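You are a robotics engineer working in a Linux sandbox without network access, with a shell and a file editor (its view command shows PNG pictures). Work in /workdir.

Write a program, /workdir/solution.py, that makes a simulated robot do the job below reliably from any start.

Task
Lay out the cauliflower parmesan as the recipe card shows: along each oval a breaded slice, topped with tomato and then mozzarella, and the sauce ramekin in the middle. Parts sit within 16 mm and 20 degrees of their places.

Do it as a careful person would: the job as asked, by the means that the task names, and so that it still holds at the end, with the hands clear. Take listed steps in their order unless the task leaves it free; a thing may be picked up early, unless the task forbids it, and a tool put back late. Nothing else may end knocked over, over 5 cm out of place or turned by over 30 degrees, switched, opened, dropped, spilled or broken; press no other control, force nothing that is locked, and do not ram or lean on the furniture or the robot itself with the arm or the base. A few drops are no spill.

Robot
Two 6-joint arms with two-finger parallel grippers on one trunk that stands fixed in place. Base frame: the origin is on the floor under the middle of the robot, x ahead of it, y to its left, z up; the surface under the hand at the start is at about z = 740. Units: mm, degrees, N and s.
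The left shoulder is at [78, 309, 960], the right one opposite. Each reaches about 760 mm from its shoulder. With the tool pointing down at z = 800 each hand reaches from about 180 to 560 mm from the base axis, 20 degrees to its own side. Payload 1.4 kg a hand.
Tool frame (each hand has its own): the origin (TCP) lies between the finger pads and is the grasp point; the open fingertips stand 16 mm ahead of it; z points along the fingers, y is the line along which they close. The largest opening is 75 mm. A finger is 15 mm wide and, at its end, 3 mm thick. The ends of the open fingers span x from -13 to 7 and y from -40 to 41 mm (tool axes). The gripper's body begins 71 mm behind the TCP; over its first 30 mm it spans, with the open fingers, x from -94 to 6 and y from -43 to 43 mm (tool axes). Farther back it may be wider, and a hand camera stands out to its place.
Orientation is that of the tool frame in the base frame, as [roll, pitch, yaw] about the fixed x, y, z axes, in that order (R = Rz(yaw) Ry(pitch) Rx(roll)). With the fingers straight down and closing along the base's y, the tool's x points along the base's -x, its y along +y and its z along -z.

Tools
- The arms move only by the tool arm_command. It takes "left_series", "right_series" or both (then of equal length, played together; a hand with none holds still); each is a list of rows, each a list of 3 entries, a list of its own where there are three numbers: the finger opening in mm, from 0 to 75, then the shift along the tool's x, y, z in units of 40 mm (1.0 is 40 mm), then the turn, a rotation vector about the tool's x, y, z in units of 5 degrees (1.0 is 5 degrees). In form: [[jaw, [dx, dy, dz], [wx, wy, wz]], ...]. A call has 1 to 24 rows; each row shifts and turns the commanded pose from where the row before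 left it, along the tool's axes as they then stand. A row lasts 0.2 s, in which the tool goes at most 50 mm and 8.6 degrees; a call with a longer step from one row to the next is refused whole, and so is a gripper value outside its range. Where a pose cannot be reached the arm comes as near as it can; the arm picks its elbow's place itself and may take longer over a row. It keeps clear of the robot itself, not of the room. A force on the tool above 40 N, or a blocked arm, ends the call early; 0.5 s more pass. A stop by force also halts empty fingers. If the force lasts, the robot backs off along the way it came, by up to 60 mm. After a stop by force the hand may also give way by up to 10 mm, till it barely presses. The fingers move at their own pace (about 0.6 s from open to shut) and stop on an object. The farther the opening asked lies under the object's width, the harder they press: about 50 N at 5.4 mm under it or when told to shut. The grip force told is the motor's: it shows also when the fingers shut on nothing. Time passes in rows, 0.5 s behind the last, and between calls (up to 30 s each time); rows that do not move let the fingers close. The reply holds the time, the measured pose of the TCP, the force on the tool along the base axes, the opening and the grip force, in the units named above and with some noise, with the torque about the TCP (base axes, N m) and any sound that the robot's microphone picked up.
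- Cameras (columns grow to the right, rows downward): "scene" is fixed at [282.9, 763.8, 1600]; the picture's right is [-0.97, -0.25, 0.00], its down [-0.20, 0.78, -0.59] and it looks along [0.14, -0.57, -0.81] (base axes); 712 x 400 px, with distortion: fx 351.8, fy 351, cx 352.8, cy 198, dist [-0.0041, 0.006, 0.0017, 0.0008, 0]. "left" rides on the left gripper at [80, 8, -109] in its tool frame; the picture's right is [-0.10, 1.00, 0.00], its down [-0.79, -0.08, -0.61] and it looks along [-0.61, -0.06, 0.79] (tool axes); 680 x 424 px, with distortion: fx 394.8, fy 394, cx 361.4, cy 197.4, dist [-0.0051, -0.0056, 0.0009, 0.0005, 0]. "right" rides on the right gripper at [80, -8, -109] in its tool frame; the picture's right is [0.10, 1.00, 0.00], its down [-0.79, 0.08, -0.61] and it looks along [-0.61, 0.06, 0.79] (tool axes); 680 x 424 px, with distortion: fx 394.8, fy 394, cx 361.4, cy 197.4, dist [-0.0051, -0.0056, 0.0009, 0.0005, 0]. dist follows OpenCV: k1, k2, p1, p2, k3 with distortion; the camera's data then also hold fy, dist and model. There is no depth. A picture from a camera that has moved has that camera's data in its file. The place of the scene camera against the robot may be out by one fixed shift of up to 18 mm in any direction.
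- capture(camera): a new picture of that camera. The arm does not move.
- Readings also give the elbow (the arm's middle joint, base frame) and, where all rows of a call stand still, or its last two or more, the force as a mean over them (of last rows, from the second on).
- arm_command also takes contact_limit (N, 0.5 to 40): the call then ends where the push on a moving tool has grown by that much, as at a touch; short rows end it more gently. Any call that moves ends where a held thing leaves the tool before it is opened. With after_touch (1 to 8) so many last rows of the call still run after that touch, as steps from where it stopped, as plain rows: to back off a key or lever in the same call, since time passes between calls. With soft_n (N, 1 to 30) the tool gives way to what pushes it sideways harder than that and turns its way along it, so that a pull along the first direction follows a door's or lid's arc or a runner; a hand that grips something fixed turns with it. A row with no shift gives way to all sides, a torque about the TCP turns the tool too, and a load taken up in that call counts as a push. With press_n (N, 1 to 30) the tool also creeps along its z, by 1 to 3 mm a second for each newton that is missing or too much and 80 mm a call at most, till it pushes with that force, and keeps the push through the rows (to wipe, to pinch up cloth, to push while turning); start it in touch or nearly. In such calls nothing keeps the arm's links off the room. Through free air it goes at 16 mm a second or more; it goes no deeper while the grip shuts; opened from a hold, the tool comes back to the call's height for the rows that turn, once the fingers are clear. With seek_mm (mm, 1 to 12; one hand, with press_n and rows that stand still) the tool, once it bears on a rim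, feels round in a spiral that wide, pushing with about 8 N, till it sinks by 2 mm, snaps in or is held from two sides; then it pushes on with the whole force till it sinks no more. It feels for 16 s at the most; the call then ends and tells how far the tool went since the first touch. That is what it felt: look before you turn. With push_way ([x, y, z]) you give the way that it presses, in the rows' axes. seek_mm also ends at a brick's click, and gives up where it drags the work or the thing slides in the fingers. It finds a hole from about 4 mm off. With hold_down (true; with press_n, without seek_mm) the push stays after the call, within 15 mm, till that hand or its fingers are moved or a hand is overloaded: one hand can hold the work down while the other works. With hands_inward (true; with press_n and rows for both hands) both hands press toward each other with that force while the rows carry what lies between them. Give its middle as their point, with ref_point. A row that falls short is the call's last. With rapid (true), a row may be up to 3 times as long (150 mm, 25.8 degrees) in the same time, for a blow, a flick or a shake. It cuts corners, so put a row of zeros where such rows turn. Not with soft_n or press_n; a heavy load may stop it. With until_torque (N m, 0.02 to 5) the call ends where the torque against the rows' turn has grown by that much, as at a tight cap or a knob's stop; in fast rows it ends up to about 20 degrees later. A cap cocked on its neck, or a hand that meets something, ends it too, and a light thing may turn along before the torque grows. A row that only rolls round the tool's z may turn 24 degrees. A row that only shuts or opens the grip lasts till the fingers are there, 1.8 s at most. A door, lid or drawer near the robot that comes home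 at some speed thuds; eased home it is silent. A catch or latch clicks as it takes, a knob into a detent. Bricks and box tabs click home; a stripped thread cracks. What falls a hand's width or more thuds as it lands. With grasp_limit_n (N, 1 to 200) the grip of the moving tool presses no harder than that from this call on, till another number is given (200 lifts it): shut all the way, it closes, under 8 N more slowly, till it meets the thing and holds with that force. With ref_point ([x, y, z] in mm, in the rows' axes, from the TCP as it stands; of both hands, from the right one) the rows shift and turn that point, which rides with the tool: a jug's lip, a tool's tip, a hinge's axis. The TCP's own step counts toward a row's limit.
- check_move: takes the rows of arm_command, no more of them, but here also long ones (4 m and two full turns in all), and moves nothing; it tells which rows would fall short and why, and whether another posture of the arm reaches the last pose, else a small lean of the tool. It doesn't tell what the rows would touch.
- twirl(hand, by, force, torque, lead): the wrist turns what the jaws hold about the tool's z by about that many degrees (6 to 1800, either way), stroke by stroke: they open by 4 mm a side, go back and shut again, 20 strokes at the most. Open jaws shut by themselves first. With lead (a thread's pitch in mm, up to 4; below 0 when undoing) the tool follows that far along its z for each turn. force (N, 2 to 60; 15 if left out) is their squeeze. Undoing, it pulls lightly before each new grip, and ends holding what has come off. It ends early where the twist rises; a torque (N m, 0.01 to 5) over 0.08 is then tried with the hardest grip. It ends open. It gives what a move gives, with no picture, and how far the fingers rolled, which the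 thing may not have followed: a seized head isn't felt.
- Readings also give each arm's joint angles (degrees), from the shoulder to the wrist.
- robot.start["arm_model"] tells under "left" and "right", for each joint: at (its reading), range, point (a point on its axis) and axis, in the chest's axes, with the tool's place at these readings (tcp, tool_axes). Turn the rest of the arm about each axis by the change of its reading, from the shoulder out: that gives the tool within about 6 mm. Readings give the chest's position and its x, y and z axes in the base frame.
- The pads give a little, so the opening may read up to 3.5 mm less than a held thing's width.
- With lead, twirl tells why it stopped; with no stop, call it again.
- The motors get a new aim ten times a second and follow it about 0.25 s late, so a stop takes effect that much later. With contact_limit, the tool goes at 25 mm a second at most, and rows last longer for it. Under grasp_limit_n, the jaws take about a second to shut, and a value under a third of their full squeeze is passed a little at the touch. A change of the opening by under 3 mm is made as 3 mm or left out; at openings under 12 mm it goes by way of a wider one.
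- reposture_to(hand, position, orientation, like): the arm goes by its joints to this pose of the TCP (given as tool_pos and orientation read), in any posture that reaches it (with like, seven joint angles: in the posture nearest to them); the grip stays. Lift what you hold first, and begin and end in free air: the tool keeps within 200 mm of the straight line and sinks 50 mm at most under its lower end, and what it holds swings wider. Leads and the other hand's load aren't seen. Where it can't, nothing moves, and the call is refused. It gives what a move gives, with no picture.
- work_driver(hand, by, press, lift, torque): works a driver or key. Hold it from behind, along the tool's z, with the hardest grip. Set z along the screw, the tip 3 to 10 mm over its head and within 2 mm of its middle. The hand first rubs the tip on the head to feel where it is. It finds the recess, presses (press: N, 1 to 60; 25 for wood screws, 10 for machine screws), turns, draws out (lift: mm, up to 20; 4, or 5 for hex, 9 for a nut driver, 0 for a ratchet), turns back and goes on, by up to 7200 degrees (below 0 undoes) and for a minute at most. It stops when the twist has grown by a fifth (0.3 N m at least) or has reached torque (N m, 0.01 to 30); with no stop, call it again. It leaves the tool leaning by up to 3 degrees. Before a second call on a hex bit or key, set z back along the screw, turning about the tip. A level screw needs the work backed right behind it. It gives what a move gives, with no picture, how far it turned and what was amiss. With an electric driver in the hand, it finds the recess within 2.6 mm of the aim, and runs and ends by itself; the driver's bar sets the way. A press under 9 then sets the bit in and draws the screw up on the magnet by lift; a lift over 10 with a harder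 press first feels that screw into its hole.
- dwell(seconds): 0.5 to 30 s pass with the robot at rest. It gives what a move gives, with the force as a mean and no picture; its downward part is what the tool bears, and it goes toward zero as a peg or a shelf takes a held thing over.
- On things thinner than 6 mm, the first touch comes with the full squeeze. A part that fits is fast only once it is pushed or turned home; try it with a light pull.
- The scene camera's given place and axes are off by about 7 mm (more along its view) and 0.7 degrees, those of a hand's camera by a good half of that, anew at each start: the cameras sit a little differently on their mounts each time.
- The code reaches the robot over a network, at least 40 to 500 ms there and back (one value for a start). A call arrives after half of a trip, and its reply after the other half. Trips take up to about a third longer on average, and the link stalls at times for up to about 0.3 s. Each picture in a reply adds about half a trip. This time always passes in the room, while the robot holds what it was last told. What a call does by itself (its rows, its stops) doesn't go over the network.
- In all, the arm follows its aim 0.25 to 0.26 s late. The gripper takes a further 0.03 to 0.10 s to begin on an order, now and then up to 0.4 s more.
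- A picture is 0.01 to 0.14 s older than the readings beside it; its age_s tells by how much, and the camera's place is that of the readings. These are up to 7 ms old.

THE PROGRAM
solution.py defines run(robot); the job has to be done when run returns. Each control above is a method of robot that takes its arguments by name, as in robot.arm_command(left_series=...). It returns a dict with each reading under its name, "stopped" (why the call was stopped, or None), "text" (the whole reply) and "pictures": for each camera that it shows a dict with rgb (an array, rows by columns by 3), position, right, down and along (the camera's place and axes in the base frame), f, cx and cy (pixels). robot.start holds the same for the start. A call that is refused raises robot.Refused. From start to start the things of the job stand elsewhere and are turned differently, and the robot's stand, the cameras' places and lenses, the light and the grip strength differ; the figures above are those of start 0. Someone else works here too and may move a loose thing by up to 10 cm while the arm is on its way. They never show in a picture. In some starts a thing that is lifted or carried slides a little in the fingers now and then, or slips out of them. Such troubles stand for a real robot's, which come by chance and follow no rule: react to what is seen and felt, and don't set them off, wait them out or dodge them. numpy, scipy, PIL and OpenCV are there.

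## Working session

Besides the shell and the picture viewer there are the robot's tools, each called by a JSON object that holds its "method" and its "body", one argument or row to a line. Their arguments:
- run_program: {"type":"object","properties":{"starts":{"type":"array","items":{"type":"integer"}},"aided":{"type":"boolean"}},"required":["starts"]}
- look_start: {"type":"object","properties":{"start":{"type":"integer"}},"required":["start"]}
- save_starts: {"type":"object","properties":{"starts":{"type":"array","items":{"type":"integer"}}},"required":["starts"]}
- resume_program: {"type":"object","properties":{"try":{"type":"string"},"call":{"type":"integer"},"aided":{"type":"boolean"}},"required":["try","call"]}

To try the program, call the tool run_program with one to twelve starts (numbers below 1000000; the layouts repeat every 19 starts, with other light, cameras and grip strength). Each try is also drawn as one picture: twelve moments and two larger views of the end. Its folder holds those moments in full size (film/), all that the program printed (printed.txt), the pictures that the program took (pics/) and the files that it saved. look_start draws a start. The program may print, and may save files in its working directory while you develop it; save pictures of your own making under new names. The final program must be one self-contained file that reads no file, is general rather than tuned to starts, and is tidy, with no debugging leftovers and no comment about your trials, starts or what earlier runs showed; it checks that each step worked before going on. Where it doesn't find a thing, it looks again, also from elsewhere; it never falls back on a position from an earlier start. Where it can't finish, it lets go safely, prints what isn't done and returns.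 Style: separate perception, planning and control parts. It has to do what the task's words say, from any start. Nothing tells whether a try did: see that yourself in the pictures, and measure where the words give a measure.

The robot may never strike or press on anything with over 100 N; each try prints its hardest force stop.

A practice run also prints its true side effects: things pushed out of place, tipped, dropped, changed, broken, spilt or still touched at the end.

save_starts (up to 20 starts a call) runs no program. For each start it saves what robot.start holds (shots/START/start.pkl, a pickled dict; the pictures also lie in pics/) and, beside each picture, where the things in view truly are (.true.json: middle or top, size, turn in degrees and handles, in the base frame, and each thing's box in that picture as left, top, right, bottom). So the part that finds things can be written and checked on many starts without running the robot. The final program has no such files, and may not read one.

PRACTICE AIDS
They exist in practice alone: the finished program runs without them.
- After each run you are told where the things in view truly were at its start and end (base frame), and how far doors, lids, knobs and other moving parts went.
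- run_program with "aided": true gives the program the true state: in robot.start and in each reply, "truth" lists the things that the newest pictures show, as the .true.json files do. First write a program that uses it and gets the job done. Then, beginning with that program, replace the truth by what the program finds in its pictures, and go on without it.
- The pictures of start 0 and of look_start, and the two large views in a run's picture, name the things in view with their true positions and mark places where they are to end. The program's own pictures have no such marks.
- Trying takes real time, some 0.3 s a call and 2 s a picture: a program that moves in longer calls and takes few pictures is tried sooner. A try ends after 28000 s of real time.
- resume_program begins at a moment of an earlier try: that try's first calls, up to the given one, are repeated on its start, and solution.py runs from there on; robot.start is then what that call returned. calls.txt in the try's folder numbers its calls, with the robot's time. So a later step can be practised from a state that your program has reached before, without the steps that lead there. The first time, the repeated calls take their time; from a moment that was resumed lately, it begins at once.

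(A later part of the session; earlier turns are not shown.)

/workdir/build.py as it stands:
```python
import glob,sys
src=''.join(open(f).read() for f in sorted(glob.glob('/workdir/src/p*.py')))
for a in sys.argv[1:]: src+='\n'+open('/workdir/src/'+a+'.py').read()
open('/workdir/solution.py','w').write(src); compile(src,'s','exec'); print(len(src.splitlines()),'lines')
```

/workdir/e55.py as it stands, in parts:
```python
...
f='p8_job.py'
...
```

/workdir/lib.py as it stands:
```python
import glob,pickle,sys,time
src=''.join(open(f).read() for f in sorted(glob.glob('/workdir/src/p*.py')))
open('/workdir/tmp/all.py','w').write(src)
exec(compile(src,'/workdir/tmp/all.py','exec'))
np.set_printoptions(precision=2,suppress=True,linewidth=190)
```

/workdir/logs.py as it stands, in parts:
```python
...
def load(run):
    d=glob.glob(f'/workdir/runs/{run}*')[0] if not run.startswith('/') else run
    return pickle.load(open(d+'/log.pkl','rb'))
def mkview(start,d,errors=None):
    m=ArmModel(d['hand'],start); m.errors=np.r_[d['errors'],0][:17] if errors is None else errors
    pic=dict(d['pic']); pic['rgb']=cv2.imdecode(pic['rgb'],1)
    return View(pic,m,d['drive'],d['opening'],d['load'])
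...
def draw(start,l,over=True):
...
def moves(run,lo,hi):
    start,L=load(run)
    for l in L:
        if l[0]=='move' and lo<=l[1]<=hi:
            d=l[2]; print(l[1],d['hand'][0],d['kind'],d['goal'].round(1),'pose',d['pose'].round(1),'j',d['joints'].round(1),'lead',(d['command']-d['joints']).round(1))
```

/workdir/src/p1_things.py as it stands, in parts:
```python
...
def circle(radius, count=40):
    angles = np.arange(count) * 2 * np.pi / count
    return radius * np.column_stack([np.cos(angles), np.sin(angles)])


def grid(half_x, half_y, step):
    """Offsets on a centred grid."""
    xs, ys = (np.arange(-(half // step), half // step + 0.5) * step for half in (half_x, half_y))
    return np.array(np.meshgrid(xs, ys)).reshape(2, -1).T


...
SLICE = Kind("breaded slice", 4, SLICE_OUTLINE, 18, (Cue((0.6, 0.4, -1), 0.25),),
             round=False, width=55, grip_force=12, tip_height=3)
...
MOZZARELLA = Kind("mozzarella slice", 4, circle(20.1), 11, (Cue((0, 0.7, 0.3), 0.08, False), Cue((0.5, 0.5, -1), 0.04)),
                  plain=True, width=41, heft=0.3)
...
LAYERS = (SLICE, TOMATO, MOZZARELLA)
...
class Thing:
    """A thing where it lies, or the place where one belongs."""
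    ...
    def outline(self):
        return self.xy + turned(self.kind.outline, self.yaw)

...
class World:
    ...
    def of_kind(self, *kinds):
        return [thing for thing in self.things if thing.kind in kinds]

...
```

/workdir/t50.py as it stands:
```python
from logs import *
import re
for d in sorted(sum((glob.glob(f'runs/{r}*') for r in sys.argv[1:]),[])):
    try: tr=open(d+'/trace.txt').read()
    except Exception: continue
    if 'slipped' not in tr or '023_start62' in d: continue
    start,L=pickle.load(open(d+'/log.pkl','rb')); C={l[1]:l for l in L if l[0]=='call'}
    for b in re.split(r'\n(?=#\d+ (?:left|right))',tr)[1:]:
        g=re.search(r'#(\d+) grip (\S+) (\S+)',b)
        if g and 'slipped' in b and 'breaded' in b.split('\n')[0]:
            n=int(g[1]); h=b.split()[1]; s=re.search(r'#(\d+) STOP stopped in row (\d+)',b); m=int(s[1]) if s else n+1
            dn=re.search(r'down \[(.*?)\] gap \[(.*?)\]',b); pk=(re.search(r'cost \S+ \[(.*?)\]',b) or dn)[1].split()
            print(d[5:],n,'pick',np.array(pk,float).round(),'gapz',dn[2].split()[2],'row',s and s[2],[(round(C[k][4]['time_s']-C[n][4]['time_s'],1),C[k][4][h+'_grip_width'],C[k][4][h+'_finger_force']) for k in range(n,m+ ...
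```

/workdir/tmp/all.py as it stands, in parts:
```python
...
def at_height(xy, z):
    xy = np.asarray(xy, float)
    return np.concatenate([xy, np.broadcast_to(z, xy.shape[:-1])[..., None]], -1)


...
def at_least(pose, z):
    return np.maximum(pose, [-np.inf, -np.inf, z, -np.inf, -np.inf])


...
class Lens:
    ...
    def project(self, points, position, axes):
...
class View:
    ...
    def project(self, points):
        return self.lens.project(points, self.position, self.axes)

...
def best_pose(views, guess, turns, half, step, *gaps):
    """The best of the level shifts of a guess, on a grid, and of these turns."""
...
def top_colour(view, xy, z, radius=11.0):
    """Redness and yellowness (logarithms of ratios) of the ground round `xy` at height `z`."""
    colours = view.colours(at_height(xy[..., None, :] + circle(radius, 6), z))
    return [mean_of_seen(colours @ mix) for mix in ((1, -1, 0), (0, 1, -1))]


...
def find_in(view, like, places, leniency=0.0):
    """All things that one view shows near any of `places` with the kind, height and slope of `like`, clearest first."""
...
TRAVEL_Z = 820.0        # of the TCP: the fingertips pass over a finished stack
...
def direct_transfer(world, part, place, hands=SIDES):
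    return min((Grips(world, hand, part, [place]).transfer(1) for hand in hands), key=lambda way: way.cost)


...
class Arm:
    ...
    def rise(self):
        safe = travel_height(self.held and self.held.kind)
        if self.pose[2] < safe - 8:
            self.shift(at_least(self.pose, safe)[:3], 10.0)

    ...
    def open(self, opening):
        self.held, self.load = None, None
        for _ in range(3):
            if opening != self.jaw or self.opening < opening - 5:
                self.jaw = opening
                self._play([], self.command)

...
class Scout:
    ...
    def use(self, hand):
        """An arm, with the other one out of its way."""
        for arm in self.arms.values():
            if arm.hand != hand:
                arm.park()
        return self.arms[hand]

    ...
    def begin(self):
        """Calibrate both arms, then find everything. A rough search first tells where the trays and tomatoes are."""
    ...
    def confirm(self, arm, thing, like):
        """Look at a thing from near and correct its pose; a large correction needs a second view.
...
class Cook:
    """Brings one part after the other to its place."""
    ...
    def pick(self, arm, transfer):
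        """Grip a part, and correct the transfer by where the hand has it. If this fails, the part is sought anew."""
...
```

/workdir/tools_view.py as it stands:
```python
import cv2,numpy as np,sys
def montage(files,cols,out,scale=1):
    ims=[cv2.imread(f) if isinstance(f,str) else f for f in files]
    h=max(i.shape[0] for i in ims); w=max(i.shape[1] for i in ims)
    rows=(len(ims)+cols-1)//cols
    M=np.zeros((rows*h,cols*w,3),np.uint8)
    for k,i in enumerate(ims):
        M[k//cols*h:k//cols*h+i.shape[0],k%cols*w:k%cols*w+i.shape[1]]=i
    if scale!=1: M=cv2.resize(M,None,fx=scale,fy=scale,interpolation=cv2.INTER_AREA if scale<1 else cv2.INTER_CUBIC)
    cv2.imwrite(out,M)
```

{"method": "run_program", "body": {
  "starts": [55,62,64,53,66,56],
  "aided": true
}}

```text
start 55: the program ran to its end; ended at 1343 s after 518 calls; force stops 0; side effects: none; picture: runs/026_start55/film.png
truly, at the start (base frame, mm): lined baking sheet middle [430.0, 114.0, 747.0], turned -84.0 degrees; breaded cauliflower slice middle [365.0, 490.0, 753.0], turned -72.0 degrees; tomato slice middle [335.0, -228.0, 749.0], turned -91.0 degrees; vegan mozzarella slice middle [337.0, -155.0, 749.0], turned -91.0 degrees; breaded cauliflower slice middle [394.0, 376.0, 753.0], turned 101.0 degrees; tomato slice middle [437.0, -157.0, 749.0], turned -41.0 degrees; vegan mozzarella slice middle [334.0, -301.0, 749.0], turned -91.0 degrees; breaded cauliflower slice middle [462.0, 514.0, 753.0], turned 108.0 degrees; tomato slice middle [434.0, -303.0, 749.0], turned 9.0 degrees; vegan mozzarella slice middle [435.0, -230.0, 749.0], turned -91.0 degrees; breaded cauliflower slice middle [491.0, 400.0, 753.0], turned -79.0 degrees; tomato slice middle [535.0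, -232.0, 749.0], turned 59.0 degrees; vegan mozzarella slice middle [534.0, -305.0, 749.0], turned -91.0 degrees; sauce ramekin middle [593.0, 425.0, 762.0], turned -76.0 degrees; topping tray middle [435.0, -230.0, 747.0], turned -91.0 degrees; cauliflower tray middle [481.0, 458.0, 747.0], turned -76.0 degrees
truly, at the end (base frame, mm): lined baking sheet middle [430.0, 114.0, 747.0], turned -84.0 degrees; breaded cauliflower slice middle [368.0, 197.0, 753.0], turned -83.0 degrees; tomato slice middle [371.0, 195.0, 767.0], turned -54.0 degrees; vegan mozzarella slice middle [470.0, 205.0, 778.0], turned -45.0 degrees; breaded cauliflower slice middle [390.0, 18.0, 753.0], turned -84.0 degrees; tomato slice middle [473.0, 204.0, 767.0], turned -3.0 degrees; vegan mozzarella slice middle [390.0, 24.0, 778.0], turned -82.0 degrees; breaded cauliflower slice middle [469.0, 207.0, 753.0], turned -87.0 degrees; tomato slice middle [390.0, 21.0, 767.0], turned 7.0 degrees; vegan mozzarella slice middle [373.0, 199.0, 778.0], turned -44.0 degrees; breaded cauliflower slice middle [484.0, 32.0, 753.0], turned -85.0 degrees; tomato slice middle [489.0, 32.0, 767.0], turned 87.0 degrees; vegan mozzarella slice middle [490.0, 33.0, 778.0], turned -93.0 degrees; sauce ramekin middle [430.0, 113.0, 762.0], turned -126.0 degrees; topping tray middle [435.0, -230.0, 747.0], turned -91.0 degrees; cauliflower tray middle [481.0, 458.0, 747.0], turned -76.0 degrees
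All parts are in place.
calls 518 time 1342.9 cpu 52 MB 284

start 62: the program ran to its end; ended at 1349 s after 549 calls; force stops 0; side effects: none; picture: runs/026_start62/film.png
truly, at the start (base frame, mm): lined baking sheet middle [391.0, 205.0, 747.0], turned 172.0 degrees; breaded cauliflower slice middle [324.0, 547.0, 753.0], turned -84.0 degrees; tomato slice middle [304.0, -112.0, 749.0], turned -93.0 degrees; vegan mozzarella slice middle [308.0, -39.0, 749.0], turned -93.0 degrees; breaded cauliflower slice middle [327.0, 429.0, 753.0], turned 89.0 degrees; tomato slice middle [408.0, -44.0, 749.0], turned -43.0 degrees; vegan mozzarella slice middle [300.0, -185.0, 749.0], turned -93.0 degrees; breaded cauliflower slice middle [424.0, 550.0, 753.0], turned 96.0 degrees; tomato slice middle [399.0, -190.0, 749.0], turned 7.0 degrees; vegan mozzarella slice middle [403.0, -117.0, 749.0], turned -93.0 degrees; breaded cauliflower slice middle [427.0, 432.0, 753.0], turned -91.0 degrees; tomato slice middle [503.0, -123.0, 749.0], turned 57.0 degrees; vegan mozzarella slice middle [499.0, -196.0, 749.0], turned -93.0 degrees; sauce ramekin middle [532.0, 434.0, 762.0], turned -88.0 degrees; topping tray middle [403.0, -117.0, 747.0], turned -93.0 degrees; cauliflower tray middle [430.0, 491.0, 747.0], turned -88.0 degrees
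truly, at the end (base frame, mm): lined baking sheet middle [391.0, 205.0, 747.0], turned 172.0 degrees; breaded cauliflower slice middle [312.0, 266.0, 753.0], turned -11.0 degrees; tomato slice middle [314.0, 264.0, 767.0], turned -42.0 degrees; vegan mozzarella slice middle [314.0, 267.0, 778.0], turned -51.0 degrees; breaded cauliflower slice middle [297.0, 167.0, 753.0], turned -7.0 degrees; tomato slice middle [488.0, 241.0, 767.0], turned 8.0 degrees; vegan mozzarella slice middle [474.0, 143.0, 778.0], turned -52.0 degrees; breaded cauliflower slice middle [485.0, 241.0, 753.0], turned -11.0 degrees; tomato slice middle [297.0, 169.0, 767.0], turned 19.0 degrees; vegan mozzarella slice middle [490.0, 243.0, 778.0], turned -51.0 degrees; breaded cauliflower slice middle [475.0, 142.0, 753.0], turned -9.0 degrees; tomato slice middle [468.0, 141.0, 767.0], turned 88.0 degrees; vegan mozzarella slice middle [298.0, 170.0, 778.0], turned -37.0 degrees; sauce ramekin middle [395.0, 204.0, 762.0], turned -128.0 degrees; cauliflower tray middle [430.0, 491.0, 747.0], turned -88.0 degrees; unbreaded cauliflower slice middle [529.0, 546.0, 752.0], turned -80.0 degrees
All parts are in place.
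calls 549 time 1349.2 cpu 172 MB 362

start 64: the program ran to its end; ended at 1360 s after 590 calls; force stops 0; side effects: none; picture: runs/026_start64/film.png
truly, at the start (base frame, mm): lined baking sheet middle [500.0, 233.0, 747.0], turned -1.0 degrees; breaded cauliflower slice middle [380.0, 647.0, 753.0], turned -84.0 degrees; tomato slice middle [389.0, -91.0, 749.0], turned -88.0 degrees; vegan mozzarella slice middle [386.0, -18.0, 749.0], turned -88.0 degrees; breaded cauliflower slice middle [385.0, 529.0, 753.0], turned 89.0 degrees; tomato slice middle [486.0, -14.0, 749.0], turned -38.0 degrees; vegan mozzarella slice middle [392.0, -164.0, 749.0], turned -88.0 degrees; breaded cauliflower slice middle [480.0, 651.0, 753.0], turned 96.0 degrees; tomato slice middle [492.0, -160.0, 749.0], turned 12.0 degrees; vegan mozzarella slice middle [489.0, -87.0, 749.0], turned -88.0 degrees; breaded cauliflower slice middle [485.0, 533.0, 753.0], turned -91.0 degrees; tomato slice middle [589.0, -83.0, 749.0], turned 62.0 degrees; vegan mozzarella slice middle [591.0, -156.0, 749.0], turned -88.0 degrees; sauce ramekin middle [590.0, 536.0, 762.0], turned -88.0 degrees; cauliflower tray middle [487.0, 592.0, 747.0], turned -88.0 degrees; unbreaded cauliflower slice middle [585.0, 648.0, 752.0], turned -80.0 degrees
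truly, at the end (base frame, mm): lined baking sheet middle [500.0, 233.0, 747.0], turned -1.0 degrees; breaded cauliflower slice middle [588.0, 180.0, 753.0], turned -3.0 degrees; tomato slice middle [412.0, 281.0, 767.0], turned -36.0 degrees; vegan mozzarella slice middle [416.0, 286.0, 778.0], turned -38.0 degrees; breaded cauliflower slice middle [414.0, 184.0, 753.0], turned -3.0 degrees; tomato slice middle [587.0, 280.0, 767.0], turned 12.0 degrees; vegan mozzarella slice middle [584.0, 183.0, 778.0], turned -46.0 degrees; breaded cauliflower slice middle [587.0, 278.0, 753.0], turned -2.0 degrees; tomato slice middle [583.0, 182.0, 767.0], turned 72.0 degrees; vegan mozzarella slice middle [588.0, 282.0, 778.0], turned -48.0 degrees; breaded cauliflower slice middle [413.0, 282.0, 753.0], turned -1.0 degrees; tomato slice middle [415.0, 194.0, 767.0], turned 93.0 degrees; vegan mozzarella slice middle [415.0, 188.0, 778.0], turned 13.0 degrees; sauce ramekin middle [499.0, 233.0, 762.0], turned -126.0 degrees; cauliflower tray middle [487.0, 592.0, 747.0], turned -88.0 degrees; unbreaded cauliflower slice middle [585.0, 648.0, 752.0], turned -80.0 degrees
Looking again: the fingers do not get down beside a tomato slice.
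All parts are in place.
calls 590 time 1359.5 cpu 92 MB 272

start 53: the program ran to its end; ended at 1180 s after 479 calls; force stops 0; side effects: none; picture: runs/026_start53/film.png
truly, at the start (base frame, mm): lined baking sheet middle [403.0, 109.0, 747.0], turned -88.0 degrees; breaded cauliflower slice middle [237.0, 487.0, 753.0], turned -76.0 degrees; tomato slice middle [236.0, -210.0, 749.0], turned -90.0 degrees; vegan mozzarella slice middle [236.0, -137.0, 749.0], turned -90.0 degrees; breaded cauliflower slice middle [258.0, 371.0, 753.0], turned 97.0 degrees; tomato slice middle [336.0, -136.0, 749.0], turned -40.0 degrees; vegan mozzarella slice middle [236.0, -283.0, 749.0], turned -90.0 degrees; breaded cauliflower slice middle [336.0, 505.0, 753.0], turned 104.0 degrees; tomato slice middle [336.0, -282.0, 749.0], turned 10.0 degrees; vegan mozzarella slice middle [336.0, -209.0, 749.0], turned -90.0 degrees; breaded cauliflower slice middle [356.0, 389.0, 753.0], turned -83.0 degrees; tomato slice middle [436.0, -209.0, 749.0], turned 60.0 degrees; vegan mozzarella slice middle [436.0, -282.0, 749.0], turned -90.0 degrees; sauce ramekin middle [460.0, 406.0, 762.0], turned -80.0 degrees; cauliflower tray middle [351.0, 448.0, 747.0], turned -80.0 degrees; unbreaded cauliflower slice middle [440.0, 516.0, 752.0], turned -72.0 degrees
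truly, at the end (base frame, mm): lined baking sheet middle [403.0, 109.0, 747.0], turned -88.0 degrees; breaded cauliflower slice middle [350.0, 194.0, 753.0], turned -89.0 degrees; tomato slice middle [356.0, 21.0, 767.0], turned 21.0 degrees; vegan mozzarella slice middle [346.0, 194.0, 778.0], turned -97.0 degrees; breaded cauliflower slice middle [358.0, 18.0, 753.0], turned -88.0 degrees; tomato slice middle [449.0, 201.0, 767.0], turned 3.0 degrees; vegan mozzarella slice middle [355.0, 21.0, 778.0], turned -17.0 degrees; breaded cauliflower slice middle [448.0, 196.0, 753.0], turned -88.0 degrees; tomato slice middle [458.0, 25.0, 767.0], turned 4.0 degrees; vegan mozzarella slice middle [451.0, 199.0, 778.0], turned -6.0 degrees; breaded cauliflower slice middle [453.0, 24.0, 753.0], turned -87.0 degrees; tomato slice middle [350.0, 195.0, 767.0], turned 113.0 degrees; vegan mozzarella slice middle [457.0, 23.0, 778.0], turned -83.0 degrees; sauce ramekin middle [405.0, 107.0, 762.0], turned -132.0 degrees; cauliflower tray middle [351.0, 447.0, 747.0], turned -80.0 degrees; unbreaded cauliflower slice middle [440.0, 516.0, 752.0], turned -72.0 degrees
Looking again: the fingers do not get down beside a mozzarella slice.
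All parts are in place.
calls 479 time 1180.1 cpu 58 MB 288

start 66: the program ran to its end; ended at 1293 s after 534 calls; force stops 0; side effects: none; picture: runs/026_start66/film.png
truly, at the start (base frame, mm): lined baking sheet middle [453.0, 140.0, 747.0], turned -7.0 degrees; breaded cauliflower slice middle [346.0, 533.0, 753.0], turned -92.0 degrees; tomato slice middle [337.0, -153.0, 749.0], turned -89.0 degrees; vegan mozzarella slice middle [336.0, -80.0, 749.0], turned -89.0 degrees; breaded cauliflower slice middle [333.0, 416.0, 753.0], turned 81.0 degrees; tomato slice middle [436.0, -78.0, 749.0], turned -39.0 degrees; vegan mozzarella slice middle [338.0, -226.0, 749.0], turned -89.0 degrees; breaded cauliflower slice middle [445.0, 522.0, 753.0], turned 88.0 degrees; tomato slice middle [438.0, -224.0, 749.0], turned 11.0 degrees; vegan mozzarella slice middle [437.0, -151.0, 749.0], turned -89.0 degrees; breaded cauliflower slice middle [432.0, 405.0, 753.0], turned -99.0 degrees; tomato slice middle [537.0, -149.0, 749.0], turned 61.0 degrees; vegan mozzarella slice middle [538.0, -222.0, 749.0], turned -89.0 degrees; sauce ramekin middle [536.0, 392.0, 762.0], turned -96.0 degrees; cauliflower tray middle [443.0, 463.0, 747.0], turned -96.0 degrees; topping tray middle [437.0, -151.0, 747.0], turned -89.0 degrees
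truly, at the end (base frame, mm): lined baking sheet middle [453.0, 140.0, 747.0], turned -7.0 degrees; breaded cauliflower slice middle [538.0, 79.0, 753.0], turned -9.0 degrees; tomato slice middle [536.0, 79.0, 767.0], turned -58.0 degrees; vegan mozzarella slice middle [374.0, 199.0, 778.0], turned -49.0 degrees; breaded cauliflower slice middle [362.0, 98.0, 753.0], turned -10.0 degrees; tomato slice middle [544.0, 179.0, 767.0], turned -7.0 degrees; vegan mozzarella slice middle [360.0, 105.0, 778.0], turned 18.0 degrees; breaded cauliflower slice middle [546.0, 177.0, 753.0], turned -7.0 degrees; tomato slice middle [359.0, 104.0, 767.0], turned 13.0 degrees; vegan mozzarella slice middle [546.0, 178.0, 778.0], turned -57.0 degrees; breaded cauliflower slice middle [368.0, 200.0, 753.0], turned -8.0 degrees; tomato slice middle [370.0, 197.0, 767.0], turned 103.0 degrees; vegan mozzarella slice middle [532.0, 77.0, 778.0], turned -79.0 degrees; sauce ramekin middle [456.0, 138.0, 762.0], turned -120.0 degrees; cauliflower tray middle [443.0, 463.0, 747.0], turned -96.0 degrees; topping tray middle [437.0, -151.0, 747.0], turned -89.0 degrees
Looking again: a breaded slice slipped out.
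Looking again: a mozzarella slice does not lie between the fingers.
All parts are in place.
calls 534 time 1293.4 cpu 67 MB 276

start 56: the program ran to its end; ended at 1046 s after 460 calls; force stops 0; side effects: none; picture: runs/026_start56/film.png
truly, at the start (base frame, mm): lined baking sheet middle [478.0, 105.0, 747.0], turned -92.0 degrees; breaded cauliflower slice middle [369.0, 515.0, 753.0], turned -98.0 degrees; tomato slice middle [341.0, -217.0, 749.0], turned -89.0 degrees; vegan mozzarella slice middle [339.0, -144.0, 749.0], turned -89.0 degrees; breaded cauliflower slice middle [345.0, 400.0, 753.0], turned 75.0 degrees; tomato slice middle [439.0, -142.0, 749.0], turned -39.0 degrees; vegan mozzarella slice middle [343.0, -290.0, 749.0], turned -89.0 degrees; breaded cauliflower slice middle [467.0, 495.0, 753.0], turned 82.0 degrees; tomato slice middle [443.0, -288.0, 749.0], turned 11.0 degrees; vegan mozzarella slice middle [441.0, -215.0, 749.0], turned -89.0 degrees; breaded cauliflower slice middle [443.0, 380.0, 753.0], turned -105.0 degrees; tomato slice middle [541.0, -213.0, 749.0], turned 61.0 degrees; vegan mozzarella slice middle [542.0, -286.0, 749.0], turned -89.0 degrees; sauce ramekin middle [546.0, 358.0, 762.0], turned -102.0 degrees; cauliflower tray middle [460.0, 436.0, 747.0], turned -102.0 degrees; topping tray middle [441.0, -215.0, 747.0], turned -89.0 degrees
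truly, at the end (base frame, mm): lined baking sheet middle [478.0, 105.0, 747.0], turned -92.0 degrees; breaded cauliflower slice middle [431.0, 194.0, 753.0], turned -96.0 degrees; tomato slice middle [431.0, 194.0, 767.0], turned -43.0 degrees; vegan mozzarella slice middle [533.0, 190.0, 778.0], turned -45.0 degrees; breaded cauliflower slice middle [426.0, 16.0, 753.0], turned -94.0 degrees; tomato slice middle [530.0, 192.0, 767.0], turned -1.0 degrees; vegan mozzarella slice middle [427.0, 21.0, 778.0], turned -91.0 degrees; breaded cauliflower slice middle [526.0, 14.0, 753.0], turned -95.0 degrees; tomato slice middle [425.0, 18.0, 767.0], turned -12.0 degrees; vegan mozzarella slice middle [431.0, 194.0, 778.0], turned -42.0 degrees; breaded cauliflower slice middle [531.0, 191.0, 753.0], turned -94.0 degrees; tomato slice middle [524.0, 17.0, 767.0], turned 89.0 degrees; vegan mozzarella slice middle [525.0, 16.0, 778.0], turned -88.0 degrees; sauce ramekin middle [472.0, 108.0, 762.0], turned -102.0 degrees; topping tray middle [441.0, -215.0, 747.0], turned -89.0 degrees; cauliflower tray middle [460.0, 436.0, 747.0], turned -101.0 degrees
All parts are in place.
calls 460 time 1046.0 cpu 51 MB 271
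```

```bash
cd /workdir && python ev.py 026; python t50.py 026; for s in 64 53; do grep -B4 -A12 "do not get down" runs/026_start$s/trace.txt | grep -v "   s(\|sheet\|things" | cut -c1-150; done; grep -B4 -A3 "mozzarella slice does not" runs/026_start66/trace.txt | cut -c1-400; grep -c "^#.*survey" runs/026*/trace.txt
```

```text
026_start53 b 3.3 yaw 1 t 2.9 v 4.1 s 2.8 | picks 13 views 112 maxF 8 sounds 
026_start55 b 4.9 yaw 3 t 3.7 v 3.3 s 1.0 | picks 15 views 126 maxF 8 sounds 
026_start56 b 3.0 yaw 4 t 1.9 v 3.0 s 6.7 | picks 13 views 103 maxF 7 sounds 
026_start62 b 4.0 yaw 3 t 4.2 v 5.0 s 4.1 | picks 14 views 134 maxF 8 sounds 
026_start64 b 3.9 yaw 2 t 10.2 v 5.2 s 1.0 | picks 16 views 128 maxF 14 sounds 
026_start66 b 3.9 yaw 3 t 3.8 v 3.9 s 3.6 | picks 15 views 123 maxF 8 sounds 
026_start66 229 pick [472.  74. 764.  62.  15.] gapz 1.3 row 8 [(0.0, 52.2, 7.5), (3.3, 22.0, 0.1)]
#353 left tomato slice [ 485.2 -150.7] -> [577.1 193.5] cost 2.3 [ 481.1 -145.7  762.3  310.    35. ] 69.5
   #367 confirm [10.4 -2.7]  views 3
   #370 look [-1.7  3.6]
   #373 down [ 489.8 -144.8  762.3] gap [-1.3  3.5 -9. ] w 68.9 0.1
Looking again: the fingers do not get down beside a tomato slice.
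#374 survey [ 493.9 -149.8]
#394 left tomato slice [ 483.4 -150.5] -> [577.1 193.5] cost 3.2 [ 481.2 -144.4  762.3  290.    35. ] 69.5
   #402 confirm [7.7 1.6]  views 2
   #408 look [ 3.4 -3. ]
   #410 down [ 492.3 -145.8  762.3] gap [1.6 1.1 0.4] w 68.9 0.1
   #413 STOP stopped in row 2 (left hand): the held thing left the tool; the commanded pose is now the  []
   #414 grip 46.8 1.4
   #418 place [-1.9  2.6] 0.0 views 1
   #422 down [568.8 197.2 779.4] gap [2.2 0.9 0.2] w 46.8 1.2
#336 left mozzarella slice [ 332.3 -205.1] -> [441.3 205.4] cost 1.0 [ 329.9 -200.9  762.7  300.    25. ] 60.0
   #342 confirm [-0.4 -1.3]  views 1
   #347 look [0.7 1.7]
   #349 down [ 330.2 -200.5  762.7] gap [-1.1  5.6 -9.6] w 59.8 0.1
Looking again: the fingers do not get down beside a mozzarella slice.
#350 survey [ 332.6 -204.7]
#362 left mozzarella slice [ 332.4 -206. ] -> [441.3 205.4] cost 1.3 [ 333.2 -201.1  762.7  260.    25. ] 60.0
   #368 confirm [-0.6 -1. ]  views 1
   #372 look [0.7 0.7]
   #374 down [ 333.3 -201.4  762.7] gap [ 1.2  0.2 -0.1] w 59.8 0.1
   #375 grip 39.8 4.7
   #379 place [-1.3  1.1] 0.2 views 1
   #382 down [435.4 208.  791.3] gap [-0.5  0.3 -1.3] w 39.8 5.1
   #387 confirm [-0.2 -0.6]  views 1
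   #404 down [373.  190.9 789. ] gap [-0.9  0.2 -0.9] w 40.0 4.8
   #409 confirm [2.1 0. ]  views 1
#409 right mozzarella slice [ 327.7 -234.9] -> [359.8  90.9] cost 0.0 [ 326.4 -235.6  762.    30.     5. ] 60.0
   #413 confirm [-1.4  0.3]  views 1
Looking again: a mozzarella slice does not lie between the fingers.
#418 survey [ 326.3 -234.6]
   sheet [454.3 127.1] -8.7 trays [(array([450.6, 448.2]), -8), (array([ 424. , -164.9]), -1)]
   s(543,375,744)0.82 u(557,487,744,-87,r0.11)0.77 m(427,-164,744)0.99 m(526,-238,744)0.85 b(362,88,744,-12,r0.29)0.86 b(550,160,744,-9,r0.30)0.90 b(371,189,744,-9,r0.29)0.85 b(537,64,744,-10,r0.27)0.89 t(359,94,762)0.94 t(546,164,762)0.90 t(537,62,762)0.94 t(373,189,762)0.88 m(376,191,773)0.97 m(325,-234,744)0.87
runs/026_start53/trace.txt:2
runs/026_start55/trace.txt:2
runs/026_start56/trace.txt:1
runs/026_start62/trace.txt:2
runs/026_start64/trace.txt:2
runs/026_start66/trace.txt:3
```

```bash
cd /workdir && python -c "
from logs import *
for run,a,b in (('026_start64',367,374),('026_start53',343,350)):
    moves(run,a,b); start,L=load(run)
    print([(l[1],l[4]['left_force']) for l in L if l[0]=='call' and a<=l[1]<=b and l[2]!='capture'])
ims=[]
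for run,ns in (('026_start64',(370,408)),('026_start53',(347,372))):
    start,L=load(run); ims+=[draw(start,l) for l in L if l[0]=='view' and l[1] in ns]
montage(ims,2,'tmp/a.png',1)"
```

```text
368 l go [ 491.5 -148.4  820. ] pose [ 490.2 -145.4  815.1  -49.8   35.8] j [-48.2  67.2  41.6  31.   -1.3  -6.3] lead [-0.4  1.6 -0.4 -0.6  0.8  0.6]
369 l shift [ 491.5 -148.4  783.3] pose [ 491.  -147.1  784.4  -49.9   35.4] j [-48.3  70.5  41.9  27.8  -1.3  -6.3] lead [-0.5  2.  -0.5 -1.1  0.8  0.6]
371 l nudge [-1.2  2.2  0. ] pose [ 493.2 -149.   793.8  -49.8   35.8] j [-48.3  70.3  40.1  29.3  -1.2  -6.3] lead [-0.5 -2.5  1.3  0.3  0.7  0.6]
372 l nudge [-3.4  4.2  0. ] pose [ 487.6 -145.7  791.3  -50.    34.2] j [-48.4  70.3  40.   31.1  -1.3  -6.3] lead [-0.4 -2.8  1.4  0.9  0.8  0.6]
373 l shift [ 489.8 -144.8  762.3] pose [ 491.1 -148.3  771.4  -49.9   34.9] j [-48.1  72.7  40.3  27.7  -1.3  -6.2] lead [ 0.3  2.5 -0.5 -0.3  0.8  0.5]
374 l shift [ 491.1 -148.3  820. ] pose [ 492.7 -148.3  820.9  -49.8   36.6] j [-48.   67.2  40.4  31.4  -1.3  -6.3] lead [ 0.2 -2.4 -0.3  1.3  0.8  0.6]
[(368, [-0.1, -0.6, 1.0]), (369, [-1.3, 2.6, 1.7]), (371, [2.4, -1.0, -1.4]), (372, [4.2, -3.9, -1.4]), (373, [-0.4, 0.3, 0.9]), (374, [2.4, -1.9, -0.7])]
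344 l go [ 329.5 -202.2  820. ] pose [ 328.2 -198.9  818.9  -60.2   26.5] j [-62.5  59.9  51.1  39.1   0.4   4.6] lead [ 0.3 -1.8 -0.9 -0.2  1.   1. ]
345 l shift [ 329.5 -202.2  783.7] pose [ 326.1 -198.8  780.1  -60.2   25. ] j [-62.9  64.2  51.5  36.    0.4   4.8] lead [-0.2  1.4 -0.7 -1.2  1.   0.8]
346 l nudge [ 3.4 -3.4  0.7] pose [ 330.5 -204.4  781.8  -60.1   26.5] j [-62.6  64.4  51.1  34.6   0.4   4.8] lead [ 0.3  1.2 -0.3 -1.   1.   0.8]
348 l nudge [-0.3  3.9  0. ] pose [ 329.6 -201.   782.5  -60.    25.7] j [-62.5  64.2  50.9  35.9   0.4   4.8] lead [ 0.4 -2.4 -0.1  0.6  1.   0.8]
349 l shift [ 330.2 -200.5  762.7] pose [ 331.3 -206.1  772.3  -60.    26.3] j [-62.6  66.2  49.7  34.5   0.5   4.9] lead [ 0.5  1.8  0.9 -1.   0.9  0.7]
350 l shift [ 331.3 -206.1  820. ] pose [ 333.  -205.   815.3  -59.8   27.6] j [-62.4  61.3  49.5  38.3   0.5   4.9] lead [ 0.3 -2.9 -0.1  0.9  0.9  0.7]
[(343, [-2.8, 6.1, -0.6]), (344, [3.5, -5.7, -0.3]), (345, [-2.9, 5.4, -0.3]), (346, [-2.6, 5.8, 0.6]), (348, [-0.3, 0.8, -2.3]), (349, [1.1, 0.3, 2.0]), (350, [1.9, -2.5, -2.0])]
```

View /workdir/tmp/a.png

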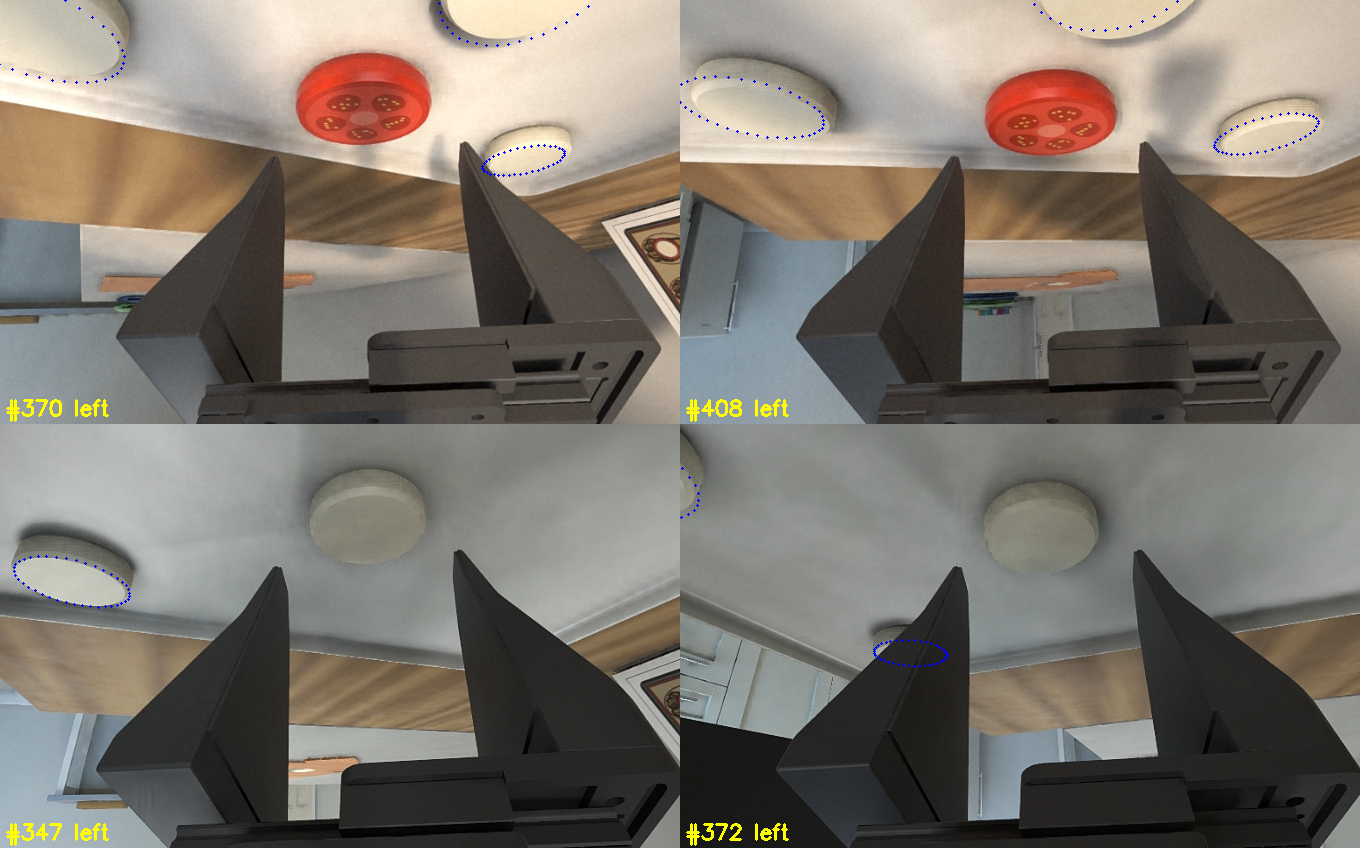

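```bash
cd /workdir && python -c "
from logs import *
ims=[]
for run,ns,xy in (('026_start66',range(412,419),(326.3,-234.6)),('026_start66',range(222,230),None)):
    start,L=load(run)
    for l in L:
        if l[0]=='view' and l[1] in ns:
            v=mkview(start,l[2]); ims.append(draw(start,l,False))
            if xy is None: continue
            t=Thing(MOZZARELLA,np.array(xy))
            for q in v.project(at_height(t.outline[::2],t.top)): cv2.circle(ims[-1],tuple(np.round(q).astype(int)),1,(255,0,0),-1)
            print(run,l[1],top_colour(v,t.xy,t.top),[((f.xy-xy).round(1),round(f.score,2)) for f in find_in(v,t,t.xy+grid(12,12,4),.4)], [round(best_pose([v],replace(t,kind=replace(MOZZARELLA,cues=(c,),plain=p)),[0],4,1.,g).score,2) for g in (1.5,3) for c in MOZZARELLA.cues for p in (0,1)])
montage(ims,2,'tmp/a.png',1)"; sed -n 28,56p runs/026_start66/trace.txt | cut -c1-200
```

```text
026_start66 413 [array(0.04), array(0.15)] [(array([0., 0.]), 0.95)] [0.95, 0.95, 0.47, 0.38, 0.96, 0.95, 0.49, 0.33]
026_start66 417 [array(0.04), array(0.16)] [] [0.35, 0.18, 0.47, 0.35, 0.14, 0.13, 0.48, 0.22]
   #190 place [-1.6 -0.5] -0.0 views 1
   #193 down [373.3 189.9 763.2] gap [ 0.4 -0.3  0.1] w 55.1 7.7
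   #198 confirm [-2.8  0.6] 2.1 views 1
#198 left breaded slice [360.8 526.4] -> [468.6  81. ] cost 4.8 [360.7 525.  763.5  87.2   5. ] 74.0
   #201 confirm [-3.3 -3.4] -1.0 views 1
   #204 look [0. 0.]
   #205 down [357.4 521.6 763.5] gap [-2.1 -2.2 -0.9] w 73.9 0.0
   #206 grip 51.3 10.2
   #211 place [ 0.4 -1.4] 0.0 views 1
   #215 down [469.8  80.8 763.9] gap [-1.8  0.3 -0.8] w 51.3 9.8
   #220 confirm [ 4.7 -2.4] 2.0 views 1
#220 left breaded slice [473.7  77.2] -> [534.1  63.9] cost 0.5 [472.2  74.3 764.1  62.   15. ] 74.0
   #223 confirm [-2.1 -0.3] -1.0 views 1
   #227 look [0. 0.]
   #228 down [470.1  74.  764.1] gap [0.  1.4 1.3] w 74.5 0.0
   #229 grip 52.2 7.5
   #230 STOP stopped in row 8 (left hand): the held thing left the tool; the commanded pose is now the  []
Looking again: a breaded slice slipped out.
#232 survey [471.3  72.2]
   sheet [454.2 127.9] -8.7 trays [(array([450.6, 448.2]), -8), (array([ 428.7, -164.1]), 0)]
   s(543,375,744)0.82 u(557,487,744,-87,r0.11)0.77 t(328,-161,744)0.94 t(427,-235,744)0.94 t(429,-91,744)0.90 t(529,-165,744)0.88 m(428,-163,744)0.99 m(329,-86,744)0.97 m(327,-234,744)0.91 m(527,-238,
   things 14 [477.7  79.7] 744.0 (0, 0) 0.8879062411988841
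#257 left breaded slice [477.7  79.7] -> [533.7  65.2] cost 2.9 [476.1  76.9 764.1  61.   15. ] 74.0
   #262 confirm [-1.1 -1. ] -0.1 views 1
   #265 look [0. 0.]
   #266 down [475.   75.9 764.1] gap [ 0.1 -0.1 -0.1] w 73.9 0.0
   #267 grip 51.6 11.4
   #270 place [-0.1  0.9] -0.0 views 1
   #274 down [530.4  66.5 763.7] gap [-0.9  1.4  1. ] w 51.6 11.4
```

View /workdir/tmp/a.png

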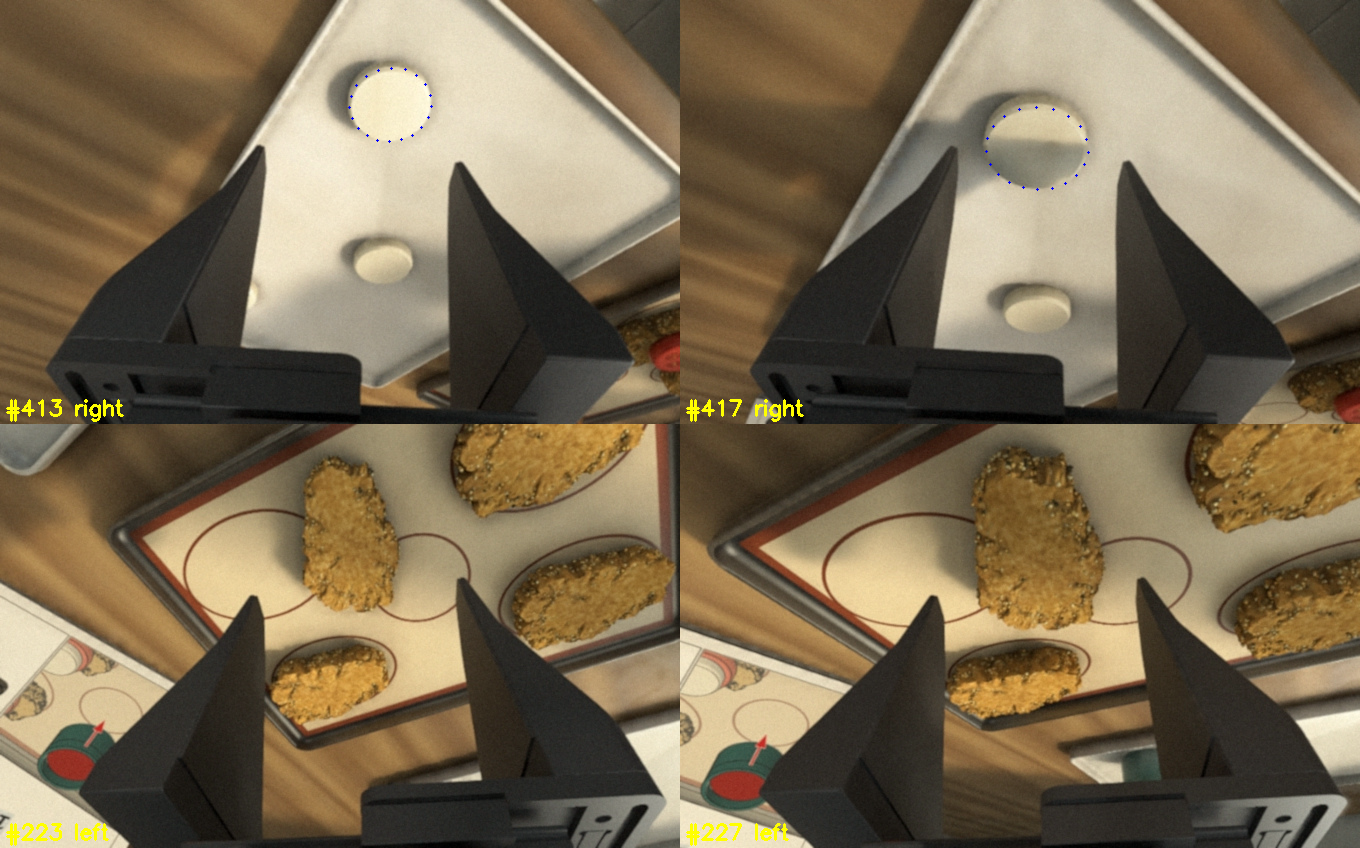

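```bash
cd /workdir && cat > src/squeeze.py <<'EOF'
def _work(c):
    c.scout.begin()
    w = c.world
    for kind in LAYERS:
        object.__setattr__(kind, "grip_force", 200.0)
        object.__setattr__(kind, "squash", 0.0)
    for kind in LAYERS:
        t = min((direct_transfer(w, p, replace(p)) for p in w.of_kind(kind)), key=lambda t: t.cost)
        arm = c.scout.use(t.hand); c.transfer = t
        c.scout.confirm(arm, t.part, at_least(t.pick, TRAVEL_Z))
        c.transfer = t = direct_transfer(w, t.part, replace(t.part), [t.hand])
        try:
            c.pick(arm, t)
        except Surprise as s:
            print(s)
        r = c.robot.dwell(seconds=3)
        print(kind.name, r[t.hand + "_grip_width"], r[t.hand + "_finger_force"])
        arm.open(t.opening); arm.rise(); w.things.append(t.part)
Cook.work = _work
EOF
python build.py dev squeeze
```

```text
2096 lines
```

{"method": "run_program", "body": {
  "starts": [58],
  "aided": true
}}

```text
start 58: the program ran to its end; ended at 412 s after 172 calls; force stops 0; side effects: parm tomato1 broken; parm slice2 broken; picture: runs/027_start58/film.png
truly, at the start (base frame, mm): lined baking sheet middle [330.0, 150.0, 747.0], turned -6.0 degrees; breaded cauliflower slice middle [288.0, 478.0, 753.0], turned -86.0 degrees; tomato slice middle [247.0, -163.0, 749.0], turned -88.0 degrees; vegan mozzarella slice middle [245.0, -90.0, 749.0], turned -88.0 degrees; breaded cauliflower slice middle [288.0, 360.0, 753.0], turned 87.0 degrees; tomato slice middle [345.0, -87.0, 749.0], turned -38.0 degrees; vegan mozzarella slice middle [250.0, -236.0, 749.0], turned -88.0 degrees; breaded cauliflower slice middle [388.0, 477.0, 753.0], turned 94.0 degrees; tomato slice middle [350.0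, -233.0, 749.0], turned 12.0 degrees; vegan mozzarella slice middle [347.0, -160.0, 749.0], turned -88.0 degrees; breaded cauliflower slice middle [387.0, 359.0, 753.0], turned -93.0 degrees; tomato slice middle [447.0, -157.0, 749.0], turned 62.0 degrees; vegan mozzarella slice middle [449.0, -230.0, 749.0], turned -88.0 degrees; sauce ramekin middle [493.0, 358.0, 762.0], turned -90.0 degrees; cauliflower tray middle [393.0, 418.0, 747.0], turned -90.0 degrees; topping tray middle [347.0, -160.0, 747.0], turned -88.0 degrees
truly, at the end (base frame, mm): lined baking sheet middle [330.0, 150.0, 747.0], turned -6.0 degrees; breaded cauliflower slice middle [288.0, 478.0, 753.0], turned -86.0 degrees; tomato slice middle [248.0, -163.0, 749.0], turned -88.0 degrees; vegan mozzarella slice middle [245.0, -90.0, 749.0], turned -88.0 degrees; breaded cauliflower slice middle [288.0, 360.0, 753.0], turned 87.0 degrees; tomato slice middle [344.0, -87.0, 749.0], turned -39.0 degrees; vegan mozzarella slice middle [250.0, -236.0, 749.0], turned -88.0 degrees; breaded cauliflower slice middle [390.0, 479.0, 753.0], turned 96.0 degrees; tomato slice middle [350.0, -233.0, 749.0], turned 12.0 degrees; vegan mozzarella slice middle [347.0, -159.0, 749.0], turned -89.0 degrees; breaded cauliflower slice middle [387.0, 359.0, 753.0], turned -93.0 degrees; tomato slice middle [448.0, -157.0, 749.0], turned 62.0 degrees; vegan mozzarella slice middle [450.0, -230.0, 749.0], turned -88.0 degrees; sauce ramekin middle [493.0, 358.0, 762.0], turned -90.0 degrees; cauliflower tray middle [393.0, 418.0, 747.0], turned -90.0 degrees; topping tray middle [348.0, -160.0, 747.0], turned -88.0 degrees
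breaded slice 44.9 43.9
the fingers did not close on a tomato slice
tomato slice 17.4 51.4
mozzarella slice 38.3 51.1
Not in place: 4 x breaded slice, 4 x tomato slice, 4 x mozzarella slice, 1 x sauce ramekin.
calls 172 time 411.5 cpu 34 MB 273
```

```bash
cd /workdir && cat > src/squeeze.py <<'EOF'
def _work(c):
    c.scout.begin()
    w = c.world
    for force, p in zip((16.0, 20.0, 25.0, 31.0), sorted(w.of_kind(SLICE), key=lambda p: (round((p.xy[0] - min(q.xy[0] for q in w.of_kind(SLICE))) / 100), -p.xy[1]))):
        object.__setattr__(SLICE, "grip_force", force)
        t = direct_transfer(w, p, replace(p))
        arm = c.scout.use(t.hand); c.transfer = t
        c.scout.confirm(arm, t.part, at_least(t.pick, TRAVEL_Z))
        c.transfer = t = direct_transfer(w, t.part, replace(t.part), [t.hand])
        try:
            c.pick(arm, t)
        except Surprise as s:
            print(s)
        out = [(arm.opening, arm.squeeze)]
        for k in (1, 5, 20):
            r = c.robot.dwell(seconds=k); out.append((r[t.hand + "_grip_width"], r[t.hand + "_finger_force"]))
        print(force, p.xy.round(), out)
        arm.open(t.opening); arm.rise(); w.things.append(t.part)
Cook.work = _work
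EOF
python build.py dev squeeze
```

```text
2096 lines
```

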